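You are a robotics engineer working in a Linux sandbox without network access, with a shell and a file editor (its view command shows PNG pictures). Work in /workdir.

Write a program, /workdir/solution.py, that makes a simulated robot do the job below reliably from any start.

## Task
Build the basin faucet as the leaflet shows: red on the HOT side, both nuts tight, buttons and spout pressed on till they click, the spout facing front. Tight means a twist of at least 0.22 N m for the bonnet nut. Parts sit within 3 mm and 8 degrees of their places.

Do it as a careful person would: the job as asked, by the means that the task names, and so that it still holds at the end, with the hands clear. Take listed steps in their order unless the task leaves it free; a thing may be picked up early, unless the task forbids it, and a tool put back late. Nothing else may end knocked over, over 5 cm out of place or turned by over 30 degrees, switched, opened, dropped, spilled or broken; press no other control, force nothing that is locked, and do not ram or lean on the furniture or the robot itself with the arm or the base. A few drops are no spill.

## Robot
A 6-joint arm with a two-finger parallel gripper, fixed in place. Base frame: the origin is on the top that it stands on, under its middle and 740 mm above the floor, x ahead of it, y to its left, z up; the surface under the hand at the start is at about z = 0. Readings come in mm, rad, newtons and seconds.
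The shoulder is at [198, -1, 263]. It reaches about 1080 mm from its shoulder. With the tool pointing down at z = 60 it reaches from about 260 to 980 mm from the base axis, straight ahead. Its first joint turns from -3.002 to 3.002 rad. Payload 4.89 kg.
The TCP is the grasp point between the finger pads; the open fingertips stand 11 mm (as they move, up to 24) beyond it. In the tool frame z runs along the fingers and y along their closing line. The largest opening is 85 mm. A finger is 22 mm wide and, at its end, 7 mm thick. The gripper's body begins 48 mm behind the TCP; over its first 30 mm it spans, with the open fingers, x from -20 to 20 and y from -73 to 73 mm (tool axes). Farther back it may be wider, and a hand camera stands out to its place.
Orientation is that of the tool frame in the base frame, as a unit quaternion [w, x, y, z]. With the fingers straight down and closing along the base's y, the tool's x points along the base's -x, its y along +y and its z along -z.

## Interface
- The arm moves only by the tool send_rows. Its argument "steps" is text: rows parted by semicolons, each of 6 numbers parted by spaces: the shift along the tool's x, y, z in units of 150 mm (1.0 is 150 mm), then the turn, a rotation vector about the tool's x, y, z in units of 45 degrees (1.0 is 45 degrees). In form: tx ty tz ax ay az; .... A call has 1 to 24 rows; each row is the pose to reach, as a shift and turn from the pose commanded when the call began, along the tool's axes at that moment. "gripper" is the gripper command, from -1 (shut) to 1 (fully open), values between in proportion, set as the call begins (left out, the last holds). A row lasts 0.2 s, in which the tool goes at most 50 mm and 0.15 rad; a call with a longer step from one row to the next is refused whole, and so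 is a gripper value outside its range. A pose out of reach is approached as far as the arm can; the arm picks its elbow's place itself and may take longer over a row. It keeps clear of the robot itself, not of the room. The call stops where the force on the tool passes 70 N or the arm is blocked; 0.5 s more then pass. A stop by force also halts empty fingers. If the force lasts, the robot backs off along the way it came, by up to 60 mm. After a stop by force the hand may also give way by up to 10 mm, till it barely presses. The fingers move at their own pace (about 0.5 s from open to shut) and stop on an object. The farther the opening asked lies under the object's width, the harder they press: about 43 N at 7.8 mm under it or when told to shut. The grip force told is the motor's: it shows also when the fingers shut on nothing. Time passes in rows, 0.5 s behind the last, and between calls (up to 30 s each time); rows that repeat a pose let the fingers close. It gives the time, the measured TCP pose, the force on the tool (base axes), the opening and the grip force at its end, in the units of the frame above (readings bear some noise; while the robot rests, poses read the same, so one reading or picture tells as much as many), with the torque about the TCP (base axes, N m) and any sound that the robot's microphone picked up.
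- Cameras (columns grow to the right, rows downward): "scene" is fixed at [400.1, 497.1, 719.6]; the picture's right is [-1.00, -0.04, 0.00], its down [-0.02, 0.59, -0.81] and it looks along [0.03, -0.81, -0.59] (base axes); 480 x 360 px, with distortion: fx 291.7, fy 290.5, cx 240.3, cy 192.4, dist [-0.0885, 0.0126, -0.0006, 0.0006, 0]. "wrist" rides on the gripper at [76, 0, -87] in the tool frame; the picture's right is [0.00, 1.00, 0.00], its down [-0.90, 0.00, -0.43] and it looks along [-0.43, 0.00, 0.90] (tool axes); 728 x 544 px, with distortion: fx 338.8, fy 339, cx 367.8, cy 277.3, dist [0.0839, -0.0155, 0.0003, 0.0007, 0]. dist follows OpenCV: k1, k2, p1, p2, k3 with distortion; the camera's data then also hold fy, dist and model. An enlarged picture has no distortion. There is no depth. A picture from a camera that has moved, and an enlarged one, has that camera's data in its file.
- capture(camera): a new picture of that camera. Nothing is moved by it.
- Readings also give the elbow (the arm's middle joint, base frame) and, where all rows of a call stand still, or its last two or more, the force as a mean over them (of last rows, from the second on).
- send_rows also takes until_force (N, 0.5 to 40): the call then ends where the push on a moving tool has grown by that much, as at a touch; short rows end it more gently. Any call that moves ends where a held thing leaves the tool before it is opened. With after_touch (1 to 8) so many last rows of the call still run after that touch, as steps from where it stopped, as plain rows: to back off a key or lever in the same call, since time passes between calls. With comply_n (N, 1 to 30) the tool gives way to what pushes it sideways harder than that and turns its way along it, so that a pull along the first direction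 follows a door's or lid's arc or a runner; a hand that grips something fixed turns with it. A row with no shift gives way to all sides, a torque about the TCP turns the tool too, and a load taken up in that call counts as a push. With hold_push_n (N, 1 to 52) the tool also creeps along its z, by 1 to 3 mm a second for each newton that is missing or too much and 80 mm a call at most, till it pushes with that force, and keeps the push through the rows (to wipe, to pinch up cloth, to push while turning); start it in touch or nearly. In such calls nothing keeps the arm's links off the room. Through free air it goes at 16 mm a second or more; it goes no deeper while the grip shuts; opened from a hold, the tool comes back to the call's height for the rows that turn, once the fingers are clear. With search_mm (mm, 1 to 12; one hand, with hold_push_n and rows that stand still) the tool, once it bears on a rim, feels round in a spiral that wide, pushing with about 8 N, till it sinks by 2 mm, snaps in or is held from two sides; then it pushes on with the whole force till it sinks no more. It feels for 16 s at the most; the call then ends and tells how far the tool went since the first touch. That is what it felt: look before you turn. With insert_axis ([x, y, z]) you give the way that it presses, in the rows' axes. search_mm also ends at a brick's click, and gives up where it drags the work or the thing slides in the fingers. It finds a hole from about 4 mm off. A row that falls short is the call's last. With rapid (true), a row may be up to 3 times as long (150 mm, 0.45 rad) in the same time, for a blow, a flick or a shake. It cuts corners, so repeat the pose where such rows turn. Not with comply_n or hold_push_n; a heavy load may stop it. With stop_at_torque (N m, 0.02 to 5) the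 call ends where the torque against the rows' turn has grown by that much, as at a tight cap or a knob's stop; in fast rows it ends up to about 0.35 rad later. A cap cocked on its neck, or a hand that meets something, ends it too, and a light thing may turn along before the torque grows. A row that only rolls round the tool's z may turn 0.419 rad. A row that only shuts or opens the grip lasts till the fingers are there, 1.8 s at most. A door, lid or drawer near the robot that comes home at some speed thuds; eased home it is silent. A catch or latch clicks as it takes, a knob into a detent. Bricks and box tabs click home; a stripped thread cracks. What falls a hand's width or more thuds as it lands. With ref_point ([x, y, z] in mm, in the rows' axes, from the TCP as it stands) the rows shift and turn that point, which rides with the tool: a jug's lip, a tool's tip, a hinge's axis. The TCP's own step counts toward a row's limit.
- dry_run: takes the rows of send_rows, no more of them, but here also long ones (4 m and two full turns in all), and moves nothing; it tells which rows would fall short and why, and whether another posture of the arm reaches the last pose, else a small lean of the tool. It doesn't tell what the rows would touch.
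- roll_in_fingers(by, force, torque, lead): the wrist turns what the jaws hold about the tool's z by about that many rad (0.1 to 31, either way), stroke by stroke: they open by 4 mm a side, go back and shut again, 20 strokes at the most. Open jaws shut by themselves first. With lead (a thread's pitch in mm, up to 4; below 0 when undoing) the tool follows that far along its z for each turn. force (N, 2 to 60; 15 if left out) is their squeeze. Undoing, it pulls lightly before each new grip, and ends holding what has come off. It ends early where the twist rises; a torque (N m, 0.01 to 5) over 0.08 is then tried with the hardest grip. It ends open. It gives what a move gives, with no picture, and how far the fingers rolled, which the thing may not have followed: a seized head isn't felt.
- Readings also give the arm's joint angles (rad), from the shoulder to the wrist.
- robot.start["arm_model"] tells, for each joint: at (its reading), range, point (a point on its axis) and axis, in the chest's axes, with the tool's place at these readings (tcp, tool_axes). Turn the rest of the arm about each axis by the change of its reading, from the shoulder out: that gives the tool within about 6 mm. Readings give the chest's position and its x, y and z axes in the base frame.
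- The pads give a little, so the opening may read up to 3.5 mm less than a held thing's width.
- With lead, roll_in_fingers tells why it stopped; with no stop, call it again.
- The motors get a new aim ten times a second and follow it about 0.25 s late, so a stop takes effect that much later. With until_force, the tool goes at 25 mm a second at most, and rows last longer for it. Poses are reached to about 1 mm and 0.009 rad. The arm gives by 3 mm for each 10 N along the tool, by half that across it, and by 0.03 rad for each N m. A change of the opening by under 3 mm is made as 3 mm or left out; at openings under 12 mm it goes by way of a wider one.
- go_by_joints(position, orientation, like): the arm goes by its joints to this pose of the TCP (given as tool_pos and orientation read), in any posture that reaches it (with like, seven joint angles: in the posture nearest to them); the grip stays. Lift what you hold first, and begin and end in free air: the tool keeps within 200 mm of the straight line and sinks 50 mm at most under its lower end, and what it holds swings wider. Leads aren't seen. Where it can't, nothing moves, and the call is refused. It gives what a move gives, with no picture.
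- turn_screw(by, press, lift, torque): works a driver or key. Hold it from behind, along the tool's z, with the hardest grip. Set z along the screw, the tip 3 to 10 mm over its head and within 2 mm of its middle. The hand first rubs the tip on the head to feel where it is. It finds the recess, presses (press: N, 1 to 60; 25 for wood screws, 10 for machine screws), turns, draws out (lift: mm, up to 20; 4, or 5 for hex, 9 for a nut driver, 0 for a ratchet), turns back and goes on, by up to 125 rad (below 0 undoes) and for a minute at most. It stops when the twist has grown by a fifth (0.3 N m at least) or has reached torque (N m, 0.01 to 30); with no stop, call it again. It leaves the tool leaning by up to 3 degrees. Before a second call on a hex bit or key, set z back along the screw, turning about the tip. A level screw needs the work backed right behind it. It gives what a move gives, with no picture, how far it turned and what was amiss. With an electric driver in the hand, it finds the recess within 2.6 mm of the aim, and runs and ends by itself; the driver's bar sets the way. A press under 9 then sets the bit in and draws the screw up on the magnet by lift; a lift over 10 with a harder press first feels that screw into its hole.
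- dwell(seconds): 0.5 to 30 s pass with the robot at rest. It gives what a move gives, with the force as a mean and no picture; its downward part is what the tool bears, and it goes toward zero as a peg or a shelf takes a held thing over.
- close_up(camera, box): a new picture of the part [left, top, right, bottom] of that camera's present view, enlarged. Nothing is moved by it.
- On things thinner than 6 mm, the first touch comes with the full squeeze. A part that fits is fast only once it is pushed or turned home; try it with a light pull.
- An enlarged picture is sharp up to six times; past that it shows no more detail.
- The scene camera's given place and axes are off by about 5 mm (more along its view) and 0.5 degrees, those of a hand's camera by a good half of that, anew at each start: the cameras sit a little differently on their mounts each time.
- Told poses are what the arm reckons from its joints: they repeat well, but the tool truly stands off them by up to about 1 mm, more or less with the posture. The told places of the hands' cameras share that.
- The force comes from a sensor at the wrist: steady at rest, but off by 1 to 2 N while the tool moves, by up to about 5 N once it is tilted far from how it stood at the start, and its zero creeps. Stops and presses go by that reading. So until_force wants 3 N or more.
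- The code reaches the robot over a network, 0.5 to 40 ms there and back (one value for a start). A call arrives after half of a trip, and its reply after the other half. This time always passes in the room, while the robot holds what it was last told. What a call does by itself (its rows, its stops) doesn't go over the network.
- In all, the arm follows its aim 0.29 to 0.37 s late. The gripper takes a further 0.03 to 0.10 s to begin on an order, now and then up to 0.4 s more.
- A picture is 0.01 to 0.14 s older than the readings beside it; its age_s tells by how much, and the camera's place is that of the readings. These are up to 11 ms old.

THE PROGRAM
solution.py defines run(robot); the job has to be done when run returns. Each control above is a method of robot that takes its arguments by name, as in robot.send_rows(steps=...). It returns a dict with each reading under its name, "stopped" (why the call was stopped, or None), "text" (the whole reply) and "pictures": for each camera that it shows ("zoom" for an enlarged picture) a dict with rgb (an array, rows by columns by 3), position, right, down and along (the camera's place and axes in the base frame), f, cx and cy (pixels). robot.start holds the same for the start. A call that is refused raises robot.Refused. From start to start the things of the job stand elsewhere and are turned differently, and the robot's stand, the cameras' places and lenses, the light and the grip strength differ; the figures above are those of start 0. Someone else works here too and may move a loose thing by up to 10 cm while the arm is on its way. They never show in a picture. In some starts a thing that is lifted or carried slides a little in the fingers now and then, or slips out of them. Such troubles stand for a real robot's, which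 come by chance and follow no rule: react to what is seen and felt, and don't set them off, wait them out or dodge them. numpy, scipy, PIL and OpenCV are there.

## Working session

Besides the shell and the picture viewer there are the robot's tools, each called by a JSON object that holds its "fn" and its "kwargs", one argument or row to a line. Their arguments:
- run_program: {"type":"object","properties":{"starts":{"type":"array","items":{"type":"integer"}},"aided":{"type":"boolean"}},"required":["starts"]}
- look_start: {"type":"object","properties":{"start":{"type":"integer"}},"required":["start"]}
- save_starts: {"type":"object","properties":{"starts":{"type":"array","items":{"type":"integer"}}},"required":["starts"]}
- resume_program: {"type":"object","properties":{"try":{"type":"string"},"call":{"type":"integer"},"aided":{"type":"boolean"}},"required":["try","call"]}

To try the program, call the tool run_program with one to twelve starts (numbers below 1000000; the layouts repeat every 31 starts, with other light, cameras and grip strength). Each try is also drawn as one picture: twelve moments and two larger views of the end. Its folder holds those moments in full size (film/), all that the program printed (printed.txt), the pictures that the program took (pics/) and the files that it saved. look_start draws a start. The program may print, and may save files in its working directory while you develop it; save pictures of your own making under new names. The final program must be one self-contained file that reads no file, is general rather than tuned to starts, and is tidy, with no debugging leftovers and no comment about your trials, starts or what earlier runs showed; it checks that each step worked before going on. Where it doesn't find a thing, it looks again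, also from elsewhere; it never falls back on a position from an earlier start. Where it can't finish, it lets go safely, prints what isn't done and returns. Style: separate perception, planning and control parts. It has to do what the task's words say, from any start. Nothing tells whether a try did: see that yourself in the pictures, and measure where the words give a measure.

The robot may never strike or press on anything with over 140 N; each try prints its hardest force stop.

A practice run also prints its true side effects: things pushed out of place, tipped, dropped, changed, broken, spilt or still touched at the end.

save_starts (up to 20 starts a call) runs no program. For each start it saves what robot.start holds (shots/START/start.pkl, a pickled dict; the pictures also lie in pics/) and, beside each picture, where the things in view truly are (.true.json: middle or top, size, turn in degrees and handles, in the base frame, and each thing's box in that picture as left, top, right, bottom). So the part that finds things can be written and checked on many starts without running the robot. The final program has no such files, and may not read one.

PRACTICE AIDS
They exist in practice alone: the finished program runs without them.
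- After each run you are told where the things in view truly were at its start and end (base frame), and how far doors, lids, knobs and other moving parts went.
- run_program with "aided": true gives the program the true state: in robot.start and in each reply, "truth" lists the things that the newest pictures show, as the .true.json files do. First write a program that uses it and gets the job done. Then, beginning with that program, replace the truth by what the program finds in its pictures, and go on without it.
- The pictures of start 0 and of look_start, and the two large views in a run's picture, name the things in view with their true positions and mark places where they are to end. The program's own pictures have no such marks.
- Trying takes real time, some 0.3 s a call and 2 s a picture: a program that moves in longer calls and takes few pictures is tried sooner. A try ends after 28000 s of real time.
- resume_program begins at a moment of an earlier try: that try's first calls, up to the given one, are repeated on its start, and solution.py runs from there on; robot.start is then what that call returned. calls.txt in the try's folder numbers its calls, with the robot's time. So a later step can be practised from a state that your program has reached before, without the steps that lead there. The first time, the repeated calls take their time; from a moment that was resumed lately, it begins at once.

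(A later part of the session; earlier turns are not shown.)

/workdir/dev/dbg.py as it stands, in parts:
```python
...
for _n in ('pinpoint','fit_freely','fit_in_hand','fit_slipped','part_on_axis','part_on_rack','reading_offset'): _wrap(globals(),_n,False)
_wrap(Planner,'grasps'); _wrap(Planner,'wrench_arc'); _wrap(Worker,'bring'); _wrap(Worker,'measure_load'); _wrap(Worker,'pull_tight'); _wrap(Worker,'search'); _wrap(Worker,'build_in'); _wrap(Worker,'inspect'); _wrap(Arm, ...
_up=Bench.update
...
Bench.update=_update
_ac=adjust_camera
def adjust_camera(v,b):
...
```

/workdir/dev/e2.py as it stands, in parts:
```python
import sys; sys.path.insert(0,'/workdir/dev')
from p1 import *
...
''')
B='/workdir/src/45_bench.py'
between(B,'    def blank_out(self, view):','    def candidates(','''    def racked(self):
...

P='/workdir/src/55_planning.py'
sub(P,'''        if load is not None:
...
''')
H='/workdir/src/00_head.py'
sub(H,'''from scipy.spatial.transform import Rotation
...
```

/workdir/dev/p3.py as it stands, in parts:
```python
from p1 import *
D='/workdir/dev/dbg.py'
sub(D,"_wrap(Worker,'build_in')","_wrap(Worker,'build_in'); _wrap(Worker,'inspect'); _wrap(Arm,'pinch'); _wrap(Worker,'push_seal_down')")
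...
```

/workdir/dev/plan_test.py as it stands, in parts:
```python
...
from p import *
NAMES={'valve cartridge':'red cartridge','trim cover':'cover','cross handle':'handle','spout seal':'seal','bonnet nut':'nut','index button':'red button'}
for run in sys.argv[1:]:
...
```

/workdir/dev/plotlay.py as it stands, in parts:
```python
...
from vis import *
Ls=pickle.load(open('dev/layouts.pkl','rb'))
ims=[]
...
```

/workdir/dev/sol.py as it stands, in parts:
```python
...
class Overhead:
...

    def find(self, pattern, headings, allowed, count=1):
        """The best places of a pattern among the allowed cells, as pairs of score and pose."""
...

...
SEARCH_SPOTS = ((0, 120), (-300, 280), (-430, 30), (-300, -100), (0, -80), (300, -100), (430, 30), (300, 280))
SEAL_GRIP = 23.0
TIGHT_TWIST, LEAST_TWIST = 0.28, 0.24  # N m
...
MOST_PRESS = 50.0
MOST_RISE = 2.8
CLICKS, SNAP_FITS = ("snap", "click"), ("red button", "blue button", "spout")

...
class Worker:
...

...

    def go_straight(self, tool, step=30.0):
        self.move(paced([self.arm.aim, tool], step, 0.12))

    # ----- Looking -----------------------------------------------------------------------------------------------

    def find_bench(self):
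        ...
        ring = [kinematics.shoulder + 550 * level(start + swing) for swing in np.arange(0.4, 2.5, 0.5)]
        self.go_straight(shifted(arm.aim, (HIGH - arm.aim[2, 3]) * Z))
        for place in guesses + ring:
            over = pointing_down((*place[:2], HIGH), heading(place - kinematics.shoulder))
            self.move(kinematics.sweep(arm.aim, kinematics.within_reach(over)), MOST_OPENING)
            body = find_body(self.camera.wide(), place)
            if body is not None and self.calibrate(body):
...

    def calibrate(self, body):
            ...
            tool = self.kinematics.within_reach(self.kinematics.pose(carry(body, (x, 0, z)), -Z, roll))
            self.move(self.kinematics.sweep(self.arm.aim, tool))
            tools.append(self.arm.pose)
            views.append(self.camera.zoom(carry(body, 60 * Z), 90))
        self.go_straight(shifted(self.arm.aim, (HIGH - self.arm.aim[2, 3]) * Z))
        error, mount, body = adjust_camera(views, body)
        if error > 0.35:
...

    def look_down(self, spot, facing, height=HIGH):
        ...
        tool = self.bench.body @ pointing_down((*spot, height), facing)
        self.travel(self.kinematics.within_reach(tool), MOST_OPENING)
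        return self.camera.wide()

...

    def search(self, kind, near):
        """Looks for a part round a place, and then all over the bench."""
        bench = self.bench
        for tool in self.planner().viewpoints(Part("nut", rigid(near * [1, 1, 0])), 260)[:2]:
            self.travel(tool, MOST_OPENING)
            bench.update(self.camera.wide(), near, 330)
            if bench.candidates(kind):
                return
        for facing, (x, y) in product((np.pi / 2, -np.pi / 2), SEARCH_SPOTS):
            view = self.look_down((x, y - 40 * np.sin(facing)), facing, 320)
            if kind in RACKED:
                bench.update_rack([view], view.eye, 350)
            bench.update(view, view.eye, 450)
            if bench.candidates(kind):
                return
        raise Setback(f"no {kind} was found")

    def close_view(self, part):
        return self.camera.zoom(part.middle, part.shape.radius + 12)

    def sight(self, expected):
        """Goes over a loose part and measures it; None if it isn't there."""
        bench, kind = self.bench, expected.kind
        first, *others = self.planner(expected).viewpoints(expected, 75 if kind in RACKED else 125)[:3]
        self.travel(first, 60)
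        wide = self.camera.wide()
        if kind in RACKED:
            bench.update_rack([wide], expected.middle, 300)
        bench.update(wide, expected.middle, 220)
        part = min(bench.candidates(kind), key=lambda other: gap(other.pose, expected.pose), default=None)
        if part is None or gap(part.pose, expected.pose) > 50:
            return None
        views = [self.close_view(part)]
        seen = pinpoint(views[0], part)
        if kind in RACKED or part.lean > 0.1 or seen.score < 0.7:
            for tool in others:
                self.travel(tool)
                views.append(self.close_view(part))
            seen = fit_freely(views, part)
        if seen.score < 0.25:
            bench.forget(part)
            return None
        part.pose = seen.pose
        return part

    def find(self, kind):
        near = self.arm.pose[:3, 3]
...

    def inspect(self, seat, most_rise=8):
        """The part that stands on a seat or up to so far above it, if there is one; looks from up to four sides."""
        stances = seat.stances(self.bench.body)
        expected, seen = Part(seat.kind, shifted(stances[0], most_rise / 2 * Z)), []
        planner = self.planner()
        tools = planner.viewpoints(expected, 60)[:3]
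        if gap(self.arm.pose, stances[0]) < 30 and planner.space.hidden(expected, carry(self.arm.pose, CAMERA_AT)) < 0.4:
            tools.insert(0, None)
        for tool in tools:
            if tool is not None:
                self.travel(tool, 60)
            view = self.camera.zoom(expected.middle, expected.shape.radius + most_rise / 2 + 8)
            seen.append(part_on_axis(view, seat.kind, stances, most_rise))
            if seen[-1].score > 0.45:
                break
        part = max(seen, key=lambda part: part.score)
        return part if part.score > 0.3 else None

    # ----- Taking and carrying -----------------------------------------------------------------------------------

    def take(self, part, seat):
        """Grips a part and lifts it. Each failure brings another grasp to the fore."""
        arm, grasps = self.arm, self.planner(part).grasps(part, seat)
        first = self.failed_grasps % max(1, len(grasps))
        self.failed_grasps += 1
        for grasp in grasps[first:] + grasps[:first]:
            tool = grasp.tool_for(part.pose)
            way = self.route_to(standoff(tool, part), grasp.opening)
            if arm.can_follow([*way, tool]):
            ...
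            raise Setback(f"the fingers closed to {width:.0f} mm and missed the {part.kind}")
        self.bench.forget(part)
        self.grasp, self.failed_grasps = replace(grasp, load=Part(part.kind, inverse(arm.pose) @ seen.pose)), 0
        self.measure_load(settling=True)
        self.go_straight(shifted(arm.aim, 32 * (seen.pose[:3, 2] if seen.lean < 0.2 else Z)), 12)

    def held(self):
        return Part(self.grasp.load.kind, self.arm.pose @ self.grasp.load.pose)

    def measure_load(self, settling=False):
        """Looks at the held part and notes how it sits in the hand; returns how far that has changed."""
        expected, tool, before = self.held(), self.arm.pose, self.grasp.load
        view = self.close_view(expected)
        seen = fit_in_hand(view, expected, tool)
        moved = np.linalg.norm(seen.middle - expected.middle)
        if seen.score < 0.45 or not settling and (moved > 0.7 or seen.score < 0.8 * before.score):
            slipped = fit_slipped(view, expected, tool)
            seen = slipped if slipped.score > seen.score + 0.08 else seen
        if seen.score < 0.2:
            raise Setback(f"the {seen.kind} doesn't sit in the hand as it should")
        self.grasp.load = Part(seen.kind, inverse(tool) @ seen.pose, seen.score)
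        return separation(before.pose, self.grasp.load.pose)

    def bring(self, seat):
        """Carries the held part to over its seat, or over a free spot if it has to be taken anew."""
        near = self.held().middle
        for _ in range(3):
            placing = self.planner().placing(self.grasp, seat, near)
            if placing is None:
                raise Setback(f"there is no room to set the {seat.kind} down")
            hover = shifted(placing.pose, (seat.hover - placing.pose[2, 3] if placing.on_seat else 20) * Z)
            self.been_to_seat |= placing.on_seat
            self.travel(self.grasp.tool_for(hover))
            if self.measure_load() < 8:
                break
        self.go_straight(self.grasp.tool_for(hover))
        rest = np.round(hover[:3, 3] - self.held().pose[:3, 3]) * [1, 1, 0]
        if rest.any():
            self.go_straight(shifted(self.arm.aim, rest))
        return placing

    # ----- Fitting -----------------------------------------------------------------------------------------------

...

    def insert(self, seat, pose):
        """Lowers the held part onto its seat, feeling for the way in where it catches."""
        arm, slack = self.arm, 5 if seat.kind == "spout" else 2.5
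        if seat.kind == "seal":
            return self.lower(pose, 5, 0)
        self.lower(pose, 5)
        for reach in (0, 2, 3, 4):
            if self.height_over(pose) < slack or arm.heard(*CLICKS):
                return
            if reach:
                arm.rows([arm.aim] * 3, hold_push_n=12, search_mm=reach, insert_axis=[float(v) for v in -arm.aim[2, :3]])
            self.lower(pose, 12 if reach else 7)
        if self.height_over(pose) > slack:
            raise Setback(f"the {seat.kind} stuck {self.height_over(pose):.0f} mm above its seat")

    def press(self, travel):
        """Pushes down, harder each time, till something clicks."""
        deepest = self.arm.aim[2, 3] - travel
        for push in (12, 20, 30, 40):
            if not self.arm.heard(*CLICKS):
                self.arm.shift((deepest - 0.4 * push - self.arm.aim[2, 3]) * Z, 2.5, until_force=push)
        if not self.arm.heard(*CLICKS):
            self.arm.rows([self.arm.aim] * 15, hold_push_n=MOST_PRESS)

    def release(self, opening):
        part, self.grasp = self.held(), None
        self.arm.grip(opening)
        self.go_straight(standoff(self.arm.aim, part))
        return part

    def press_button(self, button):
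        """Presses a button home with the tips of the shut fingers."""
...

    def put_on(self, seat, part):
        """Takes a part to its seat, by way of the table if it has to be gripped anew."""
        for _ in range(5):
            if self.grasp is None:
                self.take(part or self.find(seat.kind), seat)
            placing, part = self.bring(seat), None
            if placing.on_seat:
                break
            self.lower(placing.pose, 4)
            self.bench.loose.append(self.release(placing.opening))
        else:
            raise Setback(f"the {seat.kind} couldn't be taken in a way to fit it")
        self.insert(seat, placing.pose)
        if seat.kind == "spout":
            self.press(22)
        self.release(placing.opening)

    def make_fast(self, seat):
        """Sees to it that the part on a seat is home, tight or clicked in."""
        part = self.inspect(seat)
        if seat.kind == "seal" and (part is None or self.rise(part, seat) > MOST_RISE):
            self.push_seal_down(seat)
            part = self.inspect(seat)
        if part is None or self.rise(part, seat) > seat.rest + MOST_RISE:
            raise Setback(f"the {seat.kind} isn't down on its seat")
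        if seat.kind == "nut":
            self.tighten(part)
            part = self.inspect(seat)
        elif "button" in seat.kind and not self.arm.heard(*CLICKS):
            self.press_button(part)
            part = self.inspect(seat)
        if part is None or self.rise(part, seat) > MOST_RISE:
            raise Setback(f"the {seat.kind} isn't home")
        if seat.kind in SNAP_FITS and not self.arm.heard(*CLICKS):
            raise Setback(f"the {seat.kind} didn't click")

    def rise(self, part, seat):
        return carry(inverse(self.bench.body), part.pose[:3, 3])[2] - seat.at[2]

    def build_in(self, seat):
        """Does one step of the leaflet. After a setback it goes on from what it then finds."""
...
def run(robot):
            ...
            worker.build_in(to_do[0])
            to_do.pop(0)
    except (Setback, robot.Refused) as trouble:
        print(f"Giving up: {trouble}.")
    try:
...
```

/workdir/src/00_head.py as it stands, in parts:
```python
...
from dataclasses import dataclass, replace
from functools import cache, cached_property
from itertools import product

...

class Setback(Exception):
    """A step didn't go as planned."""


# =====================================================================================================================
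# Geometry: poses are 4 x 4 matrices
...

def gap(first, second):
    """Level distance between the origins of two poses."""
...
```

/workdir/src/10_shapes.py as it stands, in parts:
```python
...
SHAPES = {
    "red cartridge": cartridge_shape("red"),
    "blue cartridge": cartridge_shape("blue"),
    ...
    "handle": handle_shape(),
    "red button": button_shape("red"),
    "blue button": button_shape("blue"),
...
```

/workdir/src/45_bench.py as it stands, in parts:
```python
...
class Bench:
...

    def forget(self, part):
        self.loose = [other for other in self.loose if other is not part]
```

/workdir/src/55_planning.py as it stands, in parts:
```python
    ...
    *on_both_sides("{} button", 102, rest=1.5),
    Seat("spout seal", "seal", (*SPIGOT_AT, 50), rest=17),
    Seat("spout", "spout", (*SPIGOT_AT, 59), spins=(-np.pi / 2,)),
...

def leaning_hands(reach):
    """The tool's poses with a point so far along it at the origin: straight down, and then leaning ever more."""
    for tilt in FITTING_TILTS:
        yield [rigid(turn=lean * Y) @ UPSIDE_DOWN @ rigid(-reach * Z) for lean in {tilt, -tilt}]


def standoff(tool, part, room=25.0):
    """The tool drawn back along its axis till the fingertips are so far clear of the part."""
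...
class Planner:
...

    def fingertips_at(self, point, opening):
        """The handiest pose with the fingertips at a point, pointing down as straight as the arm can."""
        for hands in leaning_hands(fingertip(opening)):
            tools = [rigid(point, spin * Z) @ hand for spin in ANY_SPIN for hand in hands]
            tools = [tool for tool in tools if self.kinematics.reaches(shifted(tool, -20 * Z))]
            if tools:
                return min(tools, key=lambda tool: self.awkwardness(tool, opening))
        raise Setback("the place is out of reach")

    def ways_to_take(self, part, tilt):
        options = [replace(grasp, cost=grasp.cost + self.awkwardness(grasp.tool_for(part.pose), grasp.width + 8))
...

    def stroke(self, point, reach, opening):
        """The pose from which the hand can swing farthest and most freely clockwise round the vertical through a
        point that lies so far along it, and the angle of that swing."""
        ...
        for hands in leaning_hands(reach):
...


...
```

```bash
cd /workdir; cat > dev/e3.py <<'EOF'
import sys; sys.path.insert(0,'/workdir/dev')
from p1 import *
P='/workdir/src/55_planning.py'
between(P,'def leaning_hands(','def standoff(','''def leaning_hands(reach):
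    """The tool's poses with a point so far along it at the origin, straight down and leaning, each with its cost."""
    return [(2 * TILT_COST * tilt, rigid(turn=lean * Y) @ UPSIDE_DOWN @ rigid(-reach * Z))
            for tilt in FITTING_TILTS for lean in {tilt, -tilt}]


''')
between(P,'    def fingertips_at(','    def ways_to_take','''    def fingertips_at(self, point, opening):
        """The handiest pose with the fingertips at a point from which they can push down."""
        tools = [(cost, rigid(point, spin * Z) @ hand) for cost, hand in leaning_hands(fingertip(opening)) for spin in ANY_SPIN]
        options = [(cost + self.awkwardness(tool, opening), tool) for cost, tool in tools
                   if self.kinematics.reaches(shifted(tool, -15 * Z))]
        if not options:
            raise Setback("the place is out of reach")
        return min(options, key=lambda option: option[0])[1]

''')
between(P,'    def stroke(','def by_cost','''    def stroke(self, point, reach, opening):
        """The pose from which the hand can swing farthest and most freely clockwise round the vertical through a
        point that lies so far along it, and the angle of that swing."""
        angles, options = np.linspace(0, 2 * np.pi, 63, endpoint=False), []
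        for cost, hand in leaning_hands(reach):
            tools = [rigid(point, -angle * Z) @ hand for angle in angles]
            costs = cost + np.tile([self.space.crowding([shifted(tool, -THREAD_LENGTH * Z)], opening) for tool in tools], 2)
            options += [(costs[first:first + steps + 1].max() - 4 * angles[steps], tools[first], angles[steps])
                        for steps in range(5, 26) for first in range(len(angles))]
        cost, tool, angle = min(options, key=lambda option: option[0])
        if cost > TOO_CROWDED / 2:
            raise Setback("there is no room to swing the hand")
        return tool, angle


''')
W='/workdir/src/80_skills.py'
sub(W,'''class Setback(Exception):
    """A step didn't go as planned."""


''','')
sub(W,'SEAL_GRIP = 23.0','SEAL_GRIP = 22.8')
sub(W,'MOST_RISE = 2.8\n','MOST_RISE, MOST_SKEW = 2.8, 0.07\n')
sub(W,'''    def go_straight(self''','''    def look_from(self, tool, opening=None):
        """Goes to a viewpoint, or as near to it as the arm gets."""
        self.arm.follow(self.route_to(tool, opening), opening)

    def go_straight(self''')
sub(W,"        self.travel(self.kinematics.within_reach(tool), MOST_OPENING)\n","        self.look_from(self.kinematics.within_reach(tool), MOST_OPENING)\n")
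sub(W,"            self.move(kinematics.sweep(arm.aim, kinematics.within_reach(over)), MOST_OPENING)\n","            arm.follow(kinematics.sweep(arm.aim, kinematics.within_reach(over)), MOST_OPENING)\n")
sub(W,"            self.move(self.kinematics.sweep(self.arm.aim, tool))\n","            self.arm.follow(self.kinematics.sweep(self.arm.aim, tool))\n")
sub(W,"        self.go_straight(shifted(self.arm.aim, (HIGH - self.arm.aim[2, 3]) * Z))\n        error","        self.rise_clear()\n        error")
sub(W,"        self.go_straight(shifted(arm.aim, (HIGH - arm.aim[2, 3]) * Z))\n        for place","        self.rise_clear()\n        for place")
sub(W,'''    # ----- Looking ---''','''    def rise_clear(self):
        self.arm.line(self.kinematics.within_reach(shifted(self.arm.aim, (HIGH - self.arm.aim[2, 3]) * Z)))

    # ----- Looking ---''')
between(W,'    def search(self','    def close_view','''    def search(self, kind, near):
        """Looks for a part round a place, then all over the table, then on the faucet's body and on the rack."""
        bench = self.bench
        for tool in self.planner().viewpoints(Part("nut", rigid(near * [1, 1, 0])), 260)[:3]:
            self.look_from(tool, MOST_OPENING)
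            bench.update(self.camera.wide(), near, 330)
            if bench.candidates(kind):
                return
        for facing, (x, y) in product((np.pi / 2, -np.pi / 2), SEARCH_SPOTS):
            view = self.look_down((x, y - 40 * np.sin(facing)), facing, 320)
            if kind in RACKED:
                bench.update_rack([view], view.eye, 350)
            bench.update(view, view.eye, 450)
            if bench.candidates(kind):
                return
        for stand in (pose for pose in (bench.body, bench.rack) if pose is not None):
            for tool in self.planner().viewpoints(Part("nut", stand), 230)[:4]:
                self.look_from(tool, MOST_OPENING)
                bench.update_tops(self.camera.zoom(carry(stand, 30 * Z), 125), kind)
            if bench.candidates(kind):
                return
        raise Setback(f"no {kind} was found")

''')
between(W,'    def sight(self','    def find(self','''    def sight(self, expected):
        """Goes over a loose part and measures it; None if it isn't there."""
        bench, kind = self.bench, expected.kind
        first, *others = self.planner(expected).viewpoints(expected, 75 if expected in bench.racked() else 125)[:3]
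        self.look_from(first, 60)
        wide = self.camera.wide()
        if expected in bench.racked():
            bench.update_rack([wide], expected.middle, 300)
        bench.update(wide, expected.middle, 220)
        part = min(bench.candidates(kind), key=lambda other: gap(other.pose, expected.pose), default=None)
        if part is None or gap(part.pose, expected.pose) > 50:
            return None
        views = [self.close_view(part)]
        seen = pinpoint(views[0], part)
        if kind in (*RACKED, "seal") or part.lean > 0.1 or seen.score < 0.7 or self.failed_grasps:
            for tool in others:
                self.look_from(tool)
                views.append(self.close_view(part))
            seen = fit_freely(views, part)
        if seen.score < 0.25:
            bench.forget(part)
            return None
        part.pose = seen.pose
        return part

''')
between(W,'    def inspect(self','    # ----- Taking','''    def inspect(self, seat, most_rise=8):
        """The part that stands on a seat or up to so far above it, if there is one. Unless it is clearly down, it is
        looked at from up to four sides."""
        stances, views = seat.stances(self.bench.body), []
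        expected, planner = Part(seat.kind, shifted(stances[0], most_rise / 2 * Z)), self.planner()
        tools = planner.viewpoints(expected, 60)[:4]
        if gap(self.arm.pose, stances[0]) < 30 and planner.space.hidden(expected, carry(self.arm.pose, CAMERA_AT)) < 0.4:
            tools = [None] + [tool for tool in tools if angle_between(tool[:3, 0], self.arm.pose[:3, 0]) > 0.5]
        for tool in tools:
            if tool is not None:
                self.look_from(tool, 60)
            views.append(self.camera.zoom(expected.middle, expected.shape.radius + most_rise / 2 + 8))
            part = part_on_axis(views, seat.kind, stances, most_rise)
            if part.score > 0.45 and self.is_down(part, seat) and (len(views) > 1 or not seat.play):
                break
        return part if part.score > 0.3 else None

    def rise(self, part, seat):
        return carry(inverse(self.bench.body), part.pose[:3, 3])[2] - seat.at[2]

    def is_down(self, part, seat):
        """Whether a part is as far down as it goes before it is screwed or pressed on."""
        return part is not None and self.rise(part, seat) < MOST_RISE + (0 if seat.kind == "seal" else seat.rest)

    def is_home(self, part, seat):
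        return part is not None and self.rise(part, seat) < MOST_RISE

''')
between(W,'        self.bench.forget(part)\n        self.grasp, self.failed_grasps','    # ----- Fitting','''        self.bench.forget(part)
        self.grasp = replace(grasp, load=Part(part.kind, inverse(arm.pose) @ seen.pose), closed_to=width)
        self.failed_grasps = 0
        self.check_load(3.5)
        self.go_straight(shifted(arm.aim, 32 * (seen.pose[:3, 2] if seen.lean < 0.2 else Z)), 12)

    def held(self):
        return Part(self.grasp.load.kind, self.arm.pose @ self.grasp.load.pose)

    def check_load(self, leeway=1.8):
        """Looks how the held part sits in the hand and tells whether that is as before. A part that has slid will be
        set down and taken anew, but for one that can't stand on the table."""
        grasp, expected, tool, opening = self.grasp, self.held(), self.arm.pose, self.arm.opening
        if opening < 1.5:
            self.grasp = None
            raise Setback(f"the {expected.kind} slipped out of the fingers")
        view, tall = self.close_view(expected), expected.kind in RACKED
        seen = fit_in_hand(view, expected, tool)
        steady = (abs(opening - grasp.closed_to) < 0.9 and seen.score > 0.35
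                  and np.linalg.norm(seen.middle - expected.middle) < leeway + tall)
        if not steady:
            seen = fit_slipped(view, expected, tool)
            grasp.can_fit, grasp.closed_to = tall and seen.score > 0.4, opening
            if seen.score <= 0.4:
                seen = Part(seen.kind, shifted(expected.pose, -SAG / 2 * Z))
        grasp.load = Part(seen.kind, inverse(tool) @ seen.pose)
        return steady

    def bring(self, seat):
        """Carries the held part to over its seat, or over a free spot if it has to be taken anew."""
        near = self.held().middle
        for _ in range(4):
            placing = self.planner().placing(self.grasp, seat, near)
            if placing is None:
                break
            hover = shifted(placing.pose, (seat.hover - placing.pose[2, 3] if placing.on_seat else 30) * Z)
            self.been_to_seat |= placing.on_seat
            self.travel(self.grasp.tool_for(hover))
            if not placing.on_seat or self.check_load():
                self.go_straight(self.grasp.tool_for(hover))
                return placing
            self.go_straight(shifted(self.arm.aim, SAG * Z))
        raise Setback(f"no way was found to set the {seat.kind} down")

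    def set_down(self, placing):
        """Lowers the held part onto the table and lets go of it."""
        self.lower(placing.pose, 4, SAG)
        self.bench.loose.append(Part(self.release(placing.opening).kind, placing.pose, LEAST_SCORE))

''')
between(W,'    def insert(self','    def release(self','''    def insert(self, seat, pose):
        """Lowers the held part onto its seat, feeling for the way in where it catches."""
        arm, slack = self.arm, 5 if seat.kind == "spout" else 2.5
        if seat.kind == "seal":
            return self.lower(pose, 12, 0)
        self.lower(pose, 5)
        for reach in (0, 2, 3, 4):
            if abs(arm.opening - self.grasp.closed_to) > 1.5:
                raise Setback(f"the {seat.kind} slid in the fingers")
            if self.height_over(pose) < slack or arm.heard(*CLICKS):
                return
            if reach:
                arm.push([arm.aim] * 3, 12, search_mm=reach)
            self.lower(pose, 12 if reach else 7)
        if self.height_over(pose) > slack:
            self.grasp.can_fit = seat.kind in RACKED
            raise Setback(f"the {seat.kind} stuck {self.height_over(pose):.0f} mm above its seat")

    def press(self, travel):
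        """Pushes down, harder each time, till something clicks."""
        deepest = self.arm.aim[2, 3] - travel
        for push in (12, 20, 30, 40):
            if not self.arm.heard(*CLICKS):
                self.arm.shift((deepest - 0.4 * push - self.arm.aim[2, 3]) * Z, 2.5, until_force=push)
        if not self.arm.heard(*CLICKS):
            self.arm.push([self.arm.aim] * 15, MOST_PRESS)

''')
between(W,'    def press_button(self','    def put_on(self','''    def reach_down(self, point, opening, height, without=None):
        """Brings the fingertips to so high over a point and returns the pose that has them at it."""
        tool = self.planner(without).fingertips_at(point, opening)
        self.travel(shifted(tool, height * Z), opening)
        return tool

    def press_button(self, button):
        """Presses a button home with the tips of the shut fingers."""
        tool = self.reach_down(carry(button.pose, (button.shape.hull[:, 2].max() + 5) * Z), 0, 15, button)
        self.go_straight(tool)
        self.press(10)
        self.go_straight(shifted(tool, 25 * Z))

    def rub_seal_on(self):
        """Circles the shut fingertips on the spigot's end, which works a seal that has caught there over it."""
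        arm = self.arm
        tool = self.reach_down(carry(self.bench.body, (*SPIGOT_AT, SPIGOT_TOP + 2)), 0, 25)
        arm.line(tool, 2.5, until_force=5)
        middle = arm.aim
        arm.push([shifted(middle, 3 * level(step * np.pi / 4)) for step in range(22)] + [middle] * 2, 10)
        self.go_straight(shifted(tool, 35 * Z), 10)

    def push_seal_down(self, seat):
        """Runs the fingertips down both sides of the spigot."""
        tool = self.reach_down(carry(self.bench.body, seat.at + SHAPES["seal"].hull[:, 2].max() * Z), 19, 35)
        self.arm.line(tool, 3, until_force=8)
        self.go_straight(shifted(tool, 45 * Z), 10)

    def tighten(self, nut):
        """Runs a nut down its thread stroke by stroke and pulls it tight."""
        arm, (band,) = self.arm, BANDS["nut"]
        middle, opening = carry(nut.pose, band.spot), band.width + 11
        start, stroke = self.planner(nut).stroke(middle, fingertip(band.width) - band.depth, opening)
        turned, twist, whole_way = 0.0, 0.0, 2 * np.pi * THREAD_LENGTH / THREAD_PITCH
        self.travel(shifted(start, 45 * Z), opening)
        arm.line(start, 5, until_force=6)
        while twist < LEAST_TWIST and turned < 2 * whole_way:
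            arm.swing(middle, -swung(start, arm.aim))
            self.go_straight(shifted(start, -THREAD_LENGTH * min(1, turned / whole_way) * Z))
            if abs(arm.grip(band.width - 3) + 0.5 - band.width) > 2:
                arm.grip(opening)
                break
            ran_freely = arm.swing(middle, stroke - 0.15, stop_at_torque=0.15)
            if not ran_freely or turned > whole_way:
                twist = self.pull_tight(middle, stroke + 0.05 - swung(start, arm.aim))
            turned += max(0.3, swung(start, arm.aim))
            arm.grip(opening)
        self.go_straight(shifted(arm.aim, 60 * Z))
        if twist < LEAST_TWIST:
            raise Setback("the nut didn't come tight")

    def pull_tight(self, middle, most_angle):
        """Turns the nut in small steps with a firm grip and returns the twist that it bore in the last two."""
        arm, start, twists = self.arm, self.arm.aim, [0.0, 0.0]
        arm.grip(0)
        while min(twists[-2:]) < TIGHT_TWIST and swung(start, arm.aim) < most_angle:
            arm.swing(middle, 0.018 if twists[-1] > 0.12 else 0.036)
            twists.append(arm.twist_about(middle))
            if len(twists) > 9 and max(twists[-3:]) < max(twists[:-3]) + 0.02:
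                break
        return min(twists[-2:])

    def skew(self, handle):
        return wrap(heading(handle.pose[:3, 0]) - heading(self.bench.body[:3, 0]), np.pi / 2)

    def square_up(self, handle):
        """Turns a fitted handle till its arms are square to the body."""
        arm, grasps = self.arm, self.planner(self.bench.fitted_at(handle)).ways_to_take(handle, 0.0)
        if not grasps:
            raise Setback("there is no room to turn the handle")
        tool = grasps[0].tool_for(handle.pose)
        self.travel(shifted(tool, 50 * Z), grasps[0].opening)
        arm.line(tool, 5, until_force=6)
        arm.grip(grasps[0].width - 3)
        arm.swing(handle.middle, self.skew(handle), stop_at_torque=0.3)
        arm.grip(grasps[0].opening)
        self.go_straight(shifted(arm.aim, 50 * Z))

''')
between(W,'    def put_on(self',None,'''    def put_on(self, seat, part):
        """Takes a part to its seat, by way of the table if it has to be gripped anew."""
        for _ in range(6):
            if self.grasp is None:
                self.take(part or self.find(seat.kind), seat)
            placing, part = self.bring(seat), None
            if placing.on_seat:
                break
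            self.set_down(placing)
        else:
            raise Setback(f"the {seat.kind} couldn't be taken in a way to fit it")
        self.insert(seat, placing.pose)
        if seat.kind == "spout":
            self.press(22)
        self.release(placing.opening)

    def make_fast(self, seat):
        """Sees to it that the part on a seat is home, tight or clicked in, and returns it."""
        part = self.inspect(seat)
        if seat.kind == "seal":
            for remedy in (self.rub_seal_on, partial(self.push_seal_down, seat)) * 2:
                if not self.is_home(part, seat):
                    remedy()
                    part = self.inspect(seat)
        if not self.is_down(part, seat):
            raise Setback(f"the {seat.kind} isn't down on its seat")
        if seat.kind == "nut":
            self.tighten(part)
            part = self.inspect(seat)
        elif "button" in seat.kind and not self.arm.heard(*CLICKS):
            self.press_button(part)
            part = self.inspect(seat)
        elif seat.kind == "handle" and abs(self.skew(part)) > MOST_SKEW:
            self.square_up(part)
            part = self.inspect(seat)
        if not self.is_home(part, seat) or seat.kind == "handle" and abs(self.skew(part)) > MOST_SKEW:
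            raise Setback(f"the {seat.kind} isn't home")
        if seat.kind in SNAP_FITS and not self.arm.heard(*CLICKS):
            raise Setback(f"the {seat.kind} didn't click")

    def build_in(self, seat):
        """Does one step of the leaflet. After a setback it goes on from what it then finds."""
        self.arm.sounds.clear()
        self.failed_grasps, self.been_to_seat = 0, False
        for attempt in range(ATTEMPTS):
            try:
                if attempt:
                    self.recover()
                there = self.inspect(seat, 30) if self.been_to_seat and self.grasp is None else None
                if not self.is_down(there, seat) and (there is None or seat.kind != "seal"):
                    self.put_on(seat, there)
                self.make_fast(seat)
                self.bench.fitted.append(Part(seat.kind, seat.poses(self.bench.body)[0]))
                return
            except (Setback, self.arm.robot.Refused) as setback:
                print(f"{seat.name}: {setback}")
        raise Setback(f"the {seat.name} failed {ATTEMPTS} times")

    def recover(self):
        """Gets the hand clear after a setback, and finds out whether it still holds its part."""
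        arm = self.arm
        if arm.opening < 1.5 or "left the tool" in (arm.stopped or ""):
            self.grasp = None
        arm.line(self.kinematics.within_reach(shifted(arm.aim, 40 * Z)), 10)
        if self.grasp is not None:
            self.check_load()

    def check_handles(self):
        """Squares up any handle that the later work has turned."""
        for seat in LEAFLET_STEPS:
            part = self.inspect(seat) if seat.kind == "handle" else None
            if part is not None and abs(self.skew(part)) > MOST_SKEW:
                self.square_up(part)

    def let_go(self):
        """Sets down what the hand still holds and takes the hand clear of the work."""
        self.recover()
        placing = self.grasp and self.planner().on_table(self.grasp, self.held().middle)
        if placing:
            self.travel(self.grasp.tool_for(shifted(placing.pose, 30 * Z)))
            self.set_down(placing)
        self.rise_clear()


''')
sub('/workdir/src/00_head.py','cached_property\n','cached_property, partial\n')
sub('/workdir/src/00_head.py','def gap(','''def swung(start, end):
    """How far a pose has turned clockwise round the vertical, going by its level y axis."""
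    return wrap(heading(start[:3, 1]) - heading(end[:3, 1]))


def gap(''')
sub('/workdir/src/45_bench.py','    def forget(','''    def fitted_at(self, part):
        """The built-in part that this one has been seen as, if any."""
        return next((other for other in self.fitted if other.kind == part.kind and gap(other.pose, part.pose) < 10), None)

    def forget(''')
sub('/workdir/src/90_run.py','''            to_do.pop(0)
''','''            to_do.pop(0)
        worker.check_handles()
''')
sub(W,'clicked in, and returns it."""','clicked in."""')
D='/workdir/dev/dbg.py'
sub(D,"_wrap(Planner,'wrench_arc')","_wrap(Planner,'stroke')")
sub(D,"_wrap(Worker,'measure_load')","_wrap(Worker,'check_load'); _wrap(Worker,'rub_seal_on'); _wrap(Worker,'square_up'); _wrap(Worker,'skew'); _wrap(Worker,'set_down')")
sub(D,"_ac=adjust_camera","""_ut=Bench.update_tops
def _updt(self,view,kind):
    _ut(self,view,kind); _p('tops',_d(self.candidates(kind)))
Bench.update_tops=_updt
_ac=adjust_camera""")
EOF
python dev/e3.py; dev/mk.sh dev/dbg.py; python -m pyflakes dev/sol.py 2>/dev/null; python - <<'EOF'
import json,glob,pickle,numpy as np
t=json.load(open(glob.glob('/workdir/shots/25/pics/*scene*.true.json')[0])); print(str(t)[:300])
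EOF
ls runs/015_start25
```

```text
{'time_s': 0.0, 'things': [{'name': 'valve cartridge', 'centre': [500.0, 179.0, 37.0], 'size': [25.0, 25.0, 74.0], 'yaw': -123.0, 'tilt': 0, 'foot_top_z': [0.0, 74.0], 'box': [220, 267, 228, 283]}, {'name': 'trim cover', 'centre': [305.0, 166.0, 17.0], 'size': [45.0, 45.0, 34.0], 'yaw': 98.0, 'tilt'
calls.txt
film
film.png
log.pkl
pics
printed.txt
solution.py
state.pkl
```

```bash
cd /workdir/dev; cat > plan_all.py <<'EOF'
from vis import *
Ls=pickle.load(open('layouts.pkl','rb'))
NAMES={'valve cartridge':'red cartridge','trim cover':'cover','cross handle':'handle','spout seal':'seal','bonnet nut':'nut','index button':'red button'}
for k in map(int,sys.argv[1:]):
    B,T=Ls[k]; st=pickle.load(open(f'/workdir/shots/{k}/start.pkl','rb')); kin=Kinematics(st); b=Bench(B); tool=toolpose(st); t0=time.time()
    for t in T:
        if t['name'] in NAMES: b.loose.append(Part(NAMES[t['name']],rigid((*t['centre'][:2],0),np.radians(t['yaw'])*Z)))
    out=[]
    for seat in LEAFLET_STEPS[:11]:
        kind=seat.kind.replace('blue','red'); c=b.candidates(kind)
        if c:
            part=c[0]; seat2=replace(seat,kind=kind)
            gs=Planner(b,kin,tool,part).grasps(part,seat2); b.forget(part)
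            if not gs: out.append(f'{seat.name[:12]} NONE {part.middle[:2]}')
            else:
                g=gs[0]; pl=Planner(b,kin,tool).placing(g,seat2,part.middle); tilt=np.degrees(np.pi-g.load.lean)
                if tilt>1 or g.cost>8 or not pl.on_seat: out.append(f"{seat.kind}:t{tilt:.0f},c{g.cost:.0f},o{g.opening-g.width:.0f}{'' if pl.on_seat else ',TABLE'}")
        if seat.kind=='nut':
            try:
                s,a=Planner(b,kin,tool).stroke(carry(B,np.add(seat.at,11.5*Z)),fingertip(36)-5,47); lean=np.degrees(angle_between(s[:3,2],-Z))
                if lean>1 or a<2.3: out.append(f'stroke {a:.1f} lean{lean:.0f}')
            except Setback as e: out.append(str(e))
        b.fitted.append(Part(seat.kind,seat.poses(B)[0]))
    print(k,f'{time.time()-t0:.0f}s',' | '.join(out),flush=True)
EOF
(python plan_all.py $(seq 0 15) > /tmp/a.txt &  python plan_all.py $(seq 16 30) > /tmp/b.txt; wait); cat /tmp/a.txt /tmp/b.txt
```

```text
0 42s red cartridge:t54,c19,o18,TABLE | blue cartridge:t12,c3,o18 | nut:t24,c7,o18 | nut:t12,c4,o18 | cover:t12,c15,o18,TABLE | cover:t12,c5,o18 | handle:t24,c7,o18 | handle:t12,c4,o18 | red button:t0,c13,o18,TABLE | blue button:t12,c6,o18 | seal:t24,c7,o18
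1 12s handle:t12,c3,o18 | seal:t12,c4,o18
2 12s blue cartridge:t12,c2,o18
3 12s cover:t12,c4,o18
4 11s handle:t12,c3,o18
5 12s 
6 26s red cartridge:t24,c5,o18 | blue cartridge:t12,c3,o18 | nut:t24,c7,o18 | nut:t12,c4,o18 | cover:t24,c6,o18 | cover:t45,c18,o18,TABLE | handle:t24,c7,o18 | handle:t24,c6,o18 | seal:t24,c7,o18
7 13s cover:t12,c6,o18 | handle:t12,c3,o18
8 12s cover:t12,c4,o18 | seal:t12,c4,o18
9 11s 
10 31s red cartridge:t24,c5,o18 | blue cartridge:t12,c3,o18 | nut:t24,c7,o18 | nut:t12,c4,o18 | cover:t24,c6,o18 | cover:t36,c17,o18,TABLE | handle:t36,c22,o18,TABLE | red button:t0,c13,o18,TABLE | seal:t24,c8,o18
11 10s 
12 12s nut:t12,c4,o18
13 12s cover:t12,c5,o18 | cover:t24,c8,o18 | handle:t24,c6,o18
14 13s blue cartridge:t12,c2,o18 | handle:t36,c21,o18,TABLE
15 40s red cartridge:t0,c11,o18,TABLE | blue cartridge:t24,c5,o18 | nut:t36,c20,o18,TABLE | stroke 2.5 lean12 | nut:t24,c7,o18 | cover:t45,c18,o18,TABLE | cover:t54,c21,o12,TABLE | handle:t36,c21,o18,TABLE | handle:t24,c7,o18 | red button:t36,c20,o18,TABLE | blue button:t24,c18,o18,TABLE | seal:t0,c13,o18,TABLE
16 11s 
17 11s 
18 12s nut:t12,c4,o18 | cover:t12,c4,o18
19 46s red cartridge:t0,c10,o18,TABLE | blue cartridge:t24,c5,o18 | nut:t36,c20,o18,TABLE | stroke 2.5 lean12 | nut:t36,c20,o18,TABLE | cover:t45,c18,o18,TABLE | cover:t45,c19,o18,TABLE | handle:t24,c18,o18,TABLE | handle:t24,c7,o18 | red button:t12,c17,o18,TABLE | blue button:t12,c16,o18,TABLE | seal:t0,c13,o18,TABLE
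20 35s red cartridge:t0,c10,o18,TABLE | blue cartridge:t24,c5,o18 | nut:t0,c14,o18,TABLE | stroke 2.5 lean12 | nut:t0,c13,o18,TABLE | cover:t24,c15,o18,TABLE | cover:t54,c20,o18,TABLE | handle:t36,c21,o18,TABLE | seal:t0,c13,o18,TABLE
21 25s red cartridge:t24,c6,o18 | blue cartridge:t12,c3,o18 | nut:t24,c7,o18 | nut:t12,c4,o18 | cover:t24,c7,o18 | cover:t54,c19,o18,TABLE | handle:t24,c7,o18 | handle:t12,c4,o18 | seal:t24,c7,o18
22 10s 
23 35s red cartridge:t0,c10,o18,TABLE | blue cartridge:t24,c5,o18 | nut:t36,c20,o18,TABLE | stroke 2.5 lean12 | nut:t0,c13,o18,TABLE | cover:t24,c16,o18,TABLE | cover:t54,c20,o18,TABLE | handle:t0,c12,o18,TABLE | handle:t54,c22,o18,TABLE | seal:t12,c16,o18,TABLE
24 12s 
25 14s blue cartridge:t12,c2,o18 | nut:t12,c4,o18 | stroke 2.4 lean24 | cover:t24,c5,o18 | handle:t12,c3,o18 | handle:t12,c3,o18 | seal:t12,c4,o18
26 10s 
27 12s nut:t12,c4,o18
28 12s blue cartridge:t12,c2,o18 | nut:t12,c4,o18 | stroke 2.5 lean12 | cover:t12,c4,o18 | handle on th NONE [ 238. -121.]
29 11s cover:t12,c4,o18 | handle:t12,c3,o18
30 12s 
```

```bash
cd /workdir/dev; python - <<'EOF'
from lg import *
Ls=pickle.load(open('layouts.pkl','rb'))
for k in Ls:
    B,T=Ls[k]
    if abs(heading(B[:3,0]))<0.1: Ls[k]=(B@rigid(turn=np.pi*Z),T)
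pickle.dump(Ls,open('layouts.pkl','wb'))
L=load('018_start28'); e=L[-1]; b=bench_of(e); kin=Kinematics(pickle.load(open('/workdir/shots/28/start.pkl','rb')))
print([(p.kind,p.middle[:2].round(),round(p.score,2)) for p in b.loose]); print([p.kind for p in b.fitted])
b.fitted=[Part(s.kind,s.poses(b.body)[0]) for s in LEAFLET_STEPS[:7]]
b.loose=[p for p in b.loose if p.kind in('handle','red button','blue button','seal','rod','spout')]
part=min(b.candidates('handle'),key=lambda p:np.hypot(*(p.middle[:2]-[238,-121]))); print(part.middle,np.degrees(heading(part.pose[:3,0])))
P=Planner(b,kin,e['tool'],part)
for tilt in TILTS[:6]:
    for g in grasps_of(part,tilt):
        t=g.tool_for(part.pose)
        if kin.reaches(t): print(round(np.degrees(tilt)),g.width,round(np.degrees(heading(-t[:3,2]))),round(g.cost,1),np.round(kin.spare(t)),P.space.room(t,g.width+8).round(1),np.round(P.access(t,part,g.width),1))
EOF
```

```text
[('cover', array([316., 129.]), 0.37), ('seal', array([679., 351.]), 0.02), ('blue button', array([ 404., -230.]), 0.0), ('handle', array([ 450., -107.]), 0.0), ('red button', array([ 269., -187.]), 0.0), ('handle', array([ 238., -121.]), 0.0), ('cover', array([ 311., -265.]), 0.0), ('rod', array([585., 105.]), 0.0), ('spout', array([592.,  37.]), 0.0)]
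['red cartridge', 'blue cartridge', 'nut']
[ 238.052 -120.705    9.   ] 24.540036394607785
24 37 -20 4.3 [ 37. 610. 126.] [0.4 0.4 1.4 0.7 1.5 1.5 1.5 1.5 1.5 1.5 0.3 1.5 1.5 1.5 1.6] [ 1.1 55. ]
24 37 -20 4.3 [ 37. 610. 126.] [0.4 0.4 0.7 1.4 1.5 1.5 1.5 1.5 1.5 1.5 0.3 1.5 1.5 1.5 1.6] [ 1.1 55. ]
24 57 -65 7.3 [ 29. 618.  92.] [0.4 0.5 0.6 1.5 1.5 1.5 1.5 1.5 1.5 1.5 1.1 1.5 1.5 1.5 2.9] [ 0.8 75. ]
24 57 -65 6.9 [ 22. 625.  92.] [0.2 0.5 0.6 1.5 1.5 1.5 1.5 1.5 1.5 1.5 1.  1.5 1.5 1.5 2.9] [ 1.7 65. ]
36 57 25 9.6 [ 40. 608. 200.] [ 0.4  0.4  1.4  1.4  1.5  1.5  1.3  1.5  1.5  1.5  0.6 -0.4 -0.2  1.5 -0.1] [55. 75.]
36 57 25 8.7 [ 33. 615. 199.] [ 0.4  0.4  1.4  1.4  1.5  1.5  1.5  1.5  1.5  1.5  0.9 -0.3 -0.2  1.5 -0.1] [54.3 75. ]
36 57 25 9.6 [ 40. 608. 200.] [ 0.4  0.4  1.4  1.4  1.5  1.5  1.5  1.3  1.5  1.5  0.6 -0.4  1.5 -0.2 -0.1] [55.1 75. ]
36 57 25 8.7 [ 33. 615. 199.] [ 0.4  0.4  1.4  1.4  1.5  1.5  1.5  1.5  1.5  1.5  0.9 -0.3  1.5 -0.3 -0.1] [54.6 75. ]
36 57 -65 9.6 [ 88. 559.  99.] [0.4 0.4 0.7 1.4 1.5 1.5 1.5 1.5 1.5 1.5 1.4 1.5 1.5 1.5 2.5] [ 0.6 75. ]
36 57 -65 8.7 [ 80. 567.  98.] [0.2 0.4 0.5 1.4 1.5 1.5 1.5 1.5 1.5 1.5 1.2 1.5 1.5 1.5 2.5] [ 1.2 69. ]
45 57 25 10.0 [ 69. 579. 225.] [ 0.4  0.4  1.4  1.4  1.5  1.5  1.1  1.5  1.3  1.5 -0.  -0.6 -0.4  1.5 -0.4] [59.8 75. ]
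45 57 25 10.0 [ 69. 579. 225.] [ 0.4  0.4  1.4  1.4  1.5  1.5  1.5  1.1  1.5  1.3 -0.  -0.6  1.5 -0.6 -0.4] [60.7 75. ]
45 57 -65 10.0 [122. 525. 109.] [0.3 0.4 0.4 1.4 1.5 1.5 1.5 1.5 1.5 1.5 1.3 1.5 1.5 1.5 2. ] [ 1.3 69. ]
54 37 -20 8.1 [174. 473. 200.] [ 0.3  0.3  1.2  1.   1.5  1.5  1.5 -0.   1.5  0.2 -0.4  1.5  1.5 -0.5  1.2] [inf  0.]
54 37 -110 8.1 [ 83. 564.  27.] [ 0.3  0.3  1.2  1.2  1.5  1.5  1.5  1.5  1.5  1.  -0.6  0.4  1.2  1.5 -0. ] [59.2 42. ]
54 37 -20 8.1 [174. 473. 200.] [ 0.3  0.3  1.   1.2  1.5  1.5 -0.   1.5  0.2  1.5 -0.4  1.5  1.2  1.5  1.2] [54.5 55. ]
54 57 25 11.1 [105. 542. 251.] [ 0.4  0.4  1.3  1.3  1.1  1.5  0.3  1.5  0.2  1.4 -0.4 -1.1 -0.5  1.5 -0.4] [70.6 75. ]
54 57 25 11.1 [105. 542. 251.] [ 0.4  0.4  1.3  1.3  1.5  1.1  1.5  0.3  1.4  0.2 -0.4 -1.1  1.4 -0.7 -0.4] [inf  0.]
54 57 -65 11.1 [161. 486. 125.] [0.3 0.4 0.4 1.3 1.5 1.5 1.5 1.5 1.5 1.5 1.1 1.5 1.1 1.5 1.2] [ 1.7 69. ]
```

```bash
cd /workdir/dev; (python plan_all.py 0 6 10 15 > /tmp/a.txt &  python plan_all.py 19 20 21 23 > /tmp/b.txt; wait); cat /tmp/a.txt /tmp/b.txt
```

```text
0 11s 
6 8s seal:t12,c4,o18
10 9s seal:t24,c7,o18
15 10s cover:t24,c7,o18 | cover:t12,c5,o18
19 10s handle:t12,c4,o18
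20 8s cover:t12,c4,o18
21 8s 
23 9s handle:t12,c4,o18 | seal:t12,c4,o18
```

{"fn": "run_program", "kwargs": {
  "starts": [25,28],
  "aided": true
}}

```text
start 25: the program ran to its end; ended at 1060 s after 550 calls; force stops 0; side effects: none; picture: runs/028_start25/film.png
truly, at the start (base frame, mm): valve cartridge middle [500.0, 179.0, 37.0], turned -123.0 degrees; trim cover middle [305.0, 166.0, 17.0], turned 98.0 degrees; cross handle middle [257.0, -165.0, 9.0], turned -177.0 degrees; valve cartridge middle [669.0, 33.0, 37.0], turned 109.0 degrees; trim cover middle [301.0, -272.0, 17.0], turned -172.0 degrees; cross handle middle [415.0, -74.0, 9.0], turned 127.0 degrees; spout seal middle [699.0, 82.0, 5.0], turned -129.0 degrees; lift rod middle [591.0, 157.0, 63.0], turned -139.0 degrees; bonnet nut middle [337.0, 283.0, 7.0], turned 54.0 degrees; bonnet nut middle [489.0, 255.0, 7.0], turned -70.0 degrees; swan spout middle [579.0, 90.0, 98.0], turned 41.0 degrees; leaflet middle [569.0, -220.0, 133.0], turned -132.0 degrees; valve rack middle [611.0, 175.0, 22.0], turned -139.0 degrees
truly, at the end (base frame, mm): trim cover middle [362.0, 64.0, 67.0], turned 82.0 degrees; cross handle middle [288.0, -8.0, 93.0], turned -45.0 degrees; trim cover middle [288.0, -9.0, 67.0], turned 172.0 degrees; cross handle middle [362.0, 64.0, 93.0], turned 135.0 degrees; spout seal middle [321.0, 33.0, 55.0], turned -127.0 degrees; lift rod middle [339.0, 12.0, 87.0], turned 11.0 degrees; index button middle [362.0, 65.0, 110.0], turned -35.0 degrees; index button middle [288.0, -9.0, 110.0], turned 58.0 degrees; swan spout middle [293.0, 60.0, 137.0], turned -134.0 degrees; leaflet middle [569.0, -221.0, 133.0], turned -132.0 degrees
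blue cartridge on the COLD side: the blue cartridge slid in the fingers
nut on the COLD side: the arm stopped on its way (stopped in row 5: the held thing left the tool; the commanded pose is now the measured one)
handle on the HOT side: the arm stopped on its way (stopped in row 10: the held thing left the tool; the commanded pose is now the measured one)
blue button on the COLD side: the arm stopped on its way (fell short)
lift rod: the rod isn't down on its seat
The faucet is built.

start 28: the program ran to its end; ended at 692 s after 414 calls; force stops 0; side effects: none; picture: runs/028_start28/film.png
truly, at the start (base frame, mm): valve cartridge middle [529.0, -69.0, 37.0], turned 124.0 degrees; trim cover middle [312.0, -265.0, 17.0], turned 121.0 degrees; cross handle middle [450.0, -107.0, 9.0], turned -86.0 degrees; valve cartridge middle [588.0, 269.0, 37.0], turned 115.0 degrees; trim cover middle [316.0, 129.0, 17.0], turned -100.0 degrees; cross handle middle [238.0, -121.0, 9.0], turned 115.0 degrees; spout seal middle [679.0, 352.0, 5.0], turned -100.0 degrees; lift rod middle [586.0, 106.0, 63.0], turned -123.0 degrees; bonnet nut middle [447.0, 171.0, 7.0], turned -72.0 degrees; bonnet nut middle [475.0, 293.0, 7.0], turned -119.0 degrees; index button middle [405.0, -229.0, 8.0], turned -37.0 degrees; swan spout middle [592.0, 38.0, 98.0], turned 57.0 degrees; leaflet middle [577.0, -243.0, 133.0], turned -135.0 degrees
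truly, at the end (base frame, mm): trim cover middle [324.0, -44.0, 67.0], turned 121.0 degrees; cross handle middle [397.0, 29.0, 93.0], turned -45.0 degrees; trim cover middle [396.0, 29.0, 67.0], turned -115.0 degrees; cross handle middle [324.0, -44.0, 93.0], turned 135.0 degrees; spout seal middle [356.0, -3.0, 55.0], turned 165.0 degrees; lift rod middle [377.0, -21.0, 87.0], turned -179.0 degrees; index button middle [397.0, 30.0, 110.0], turned -102.0 degrees; index button middle [324.0, -44.0, 110.0], turned -22.0 degrees; swan spout middle [329.0, 25.0, 137.0], turned -135.0 degrees; leaflet middle [577.0, -243.0, 133.0], turned -135.0 degrees
The faucet is built.
```

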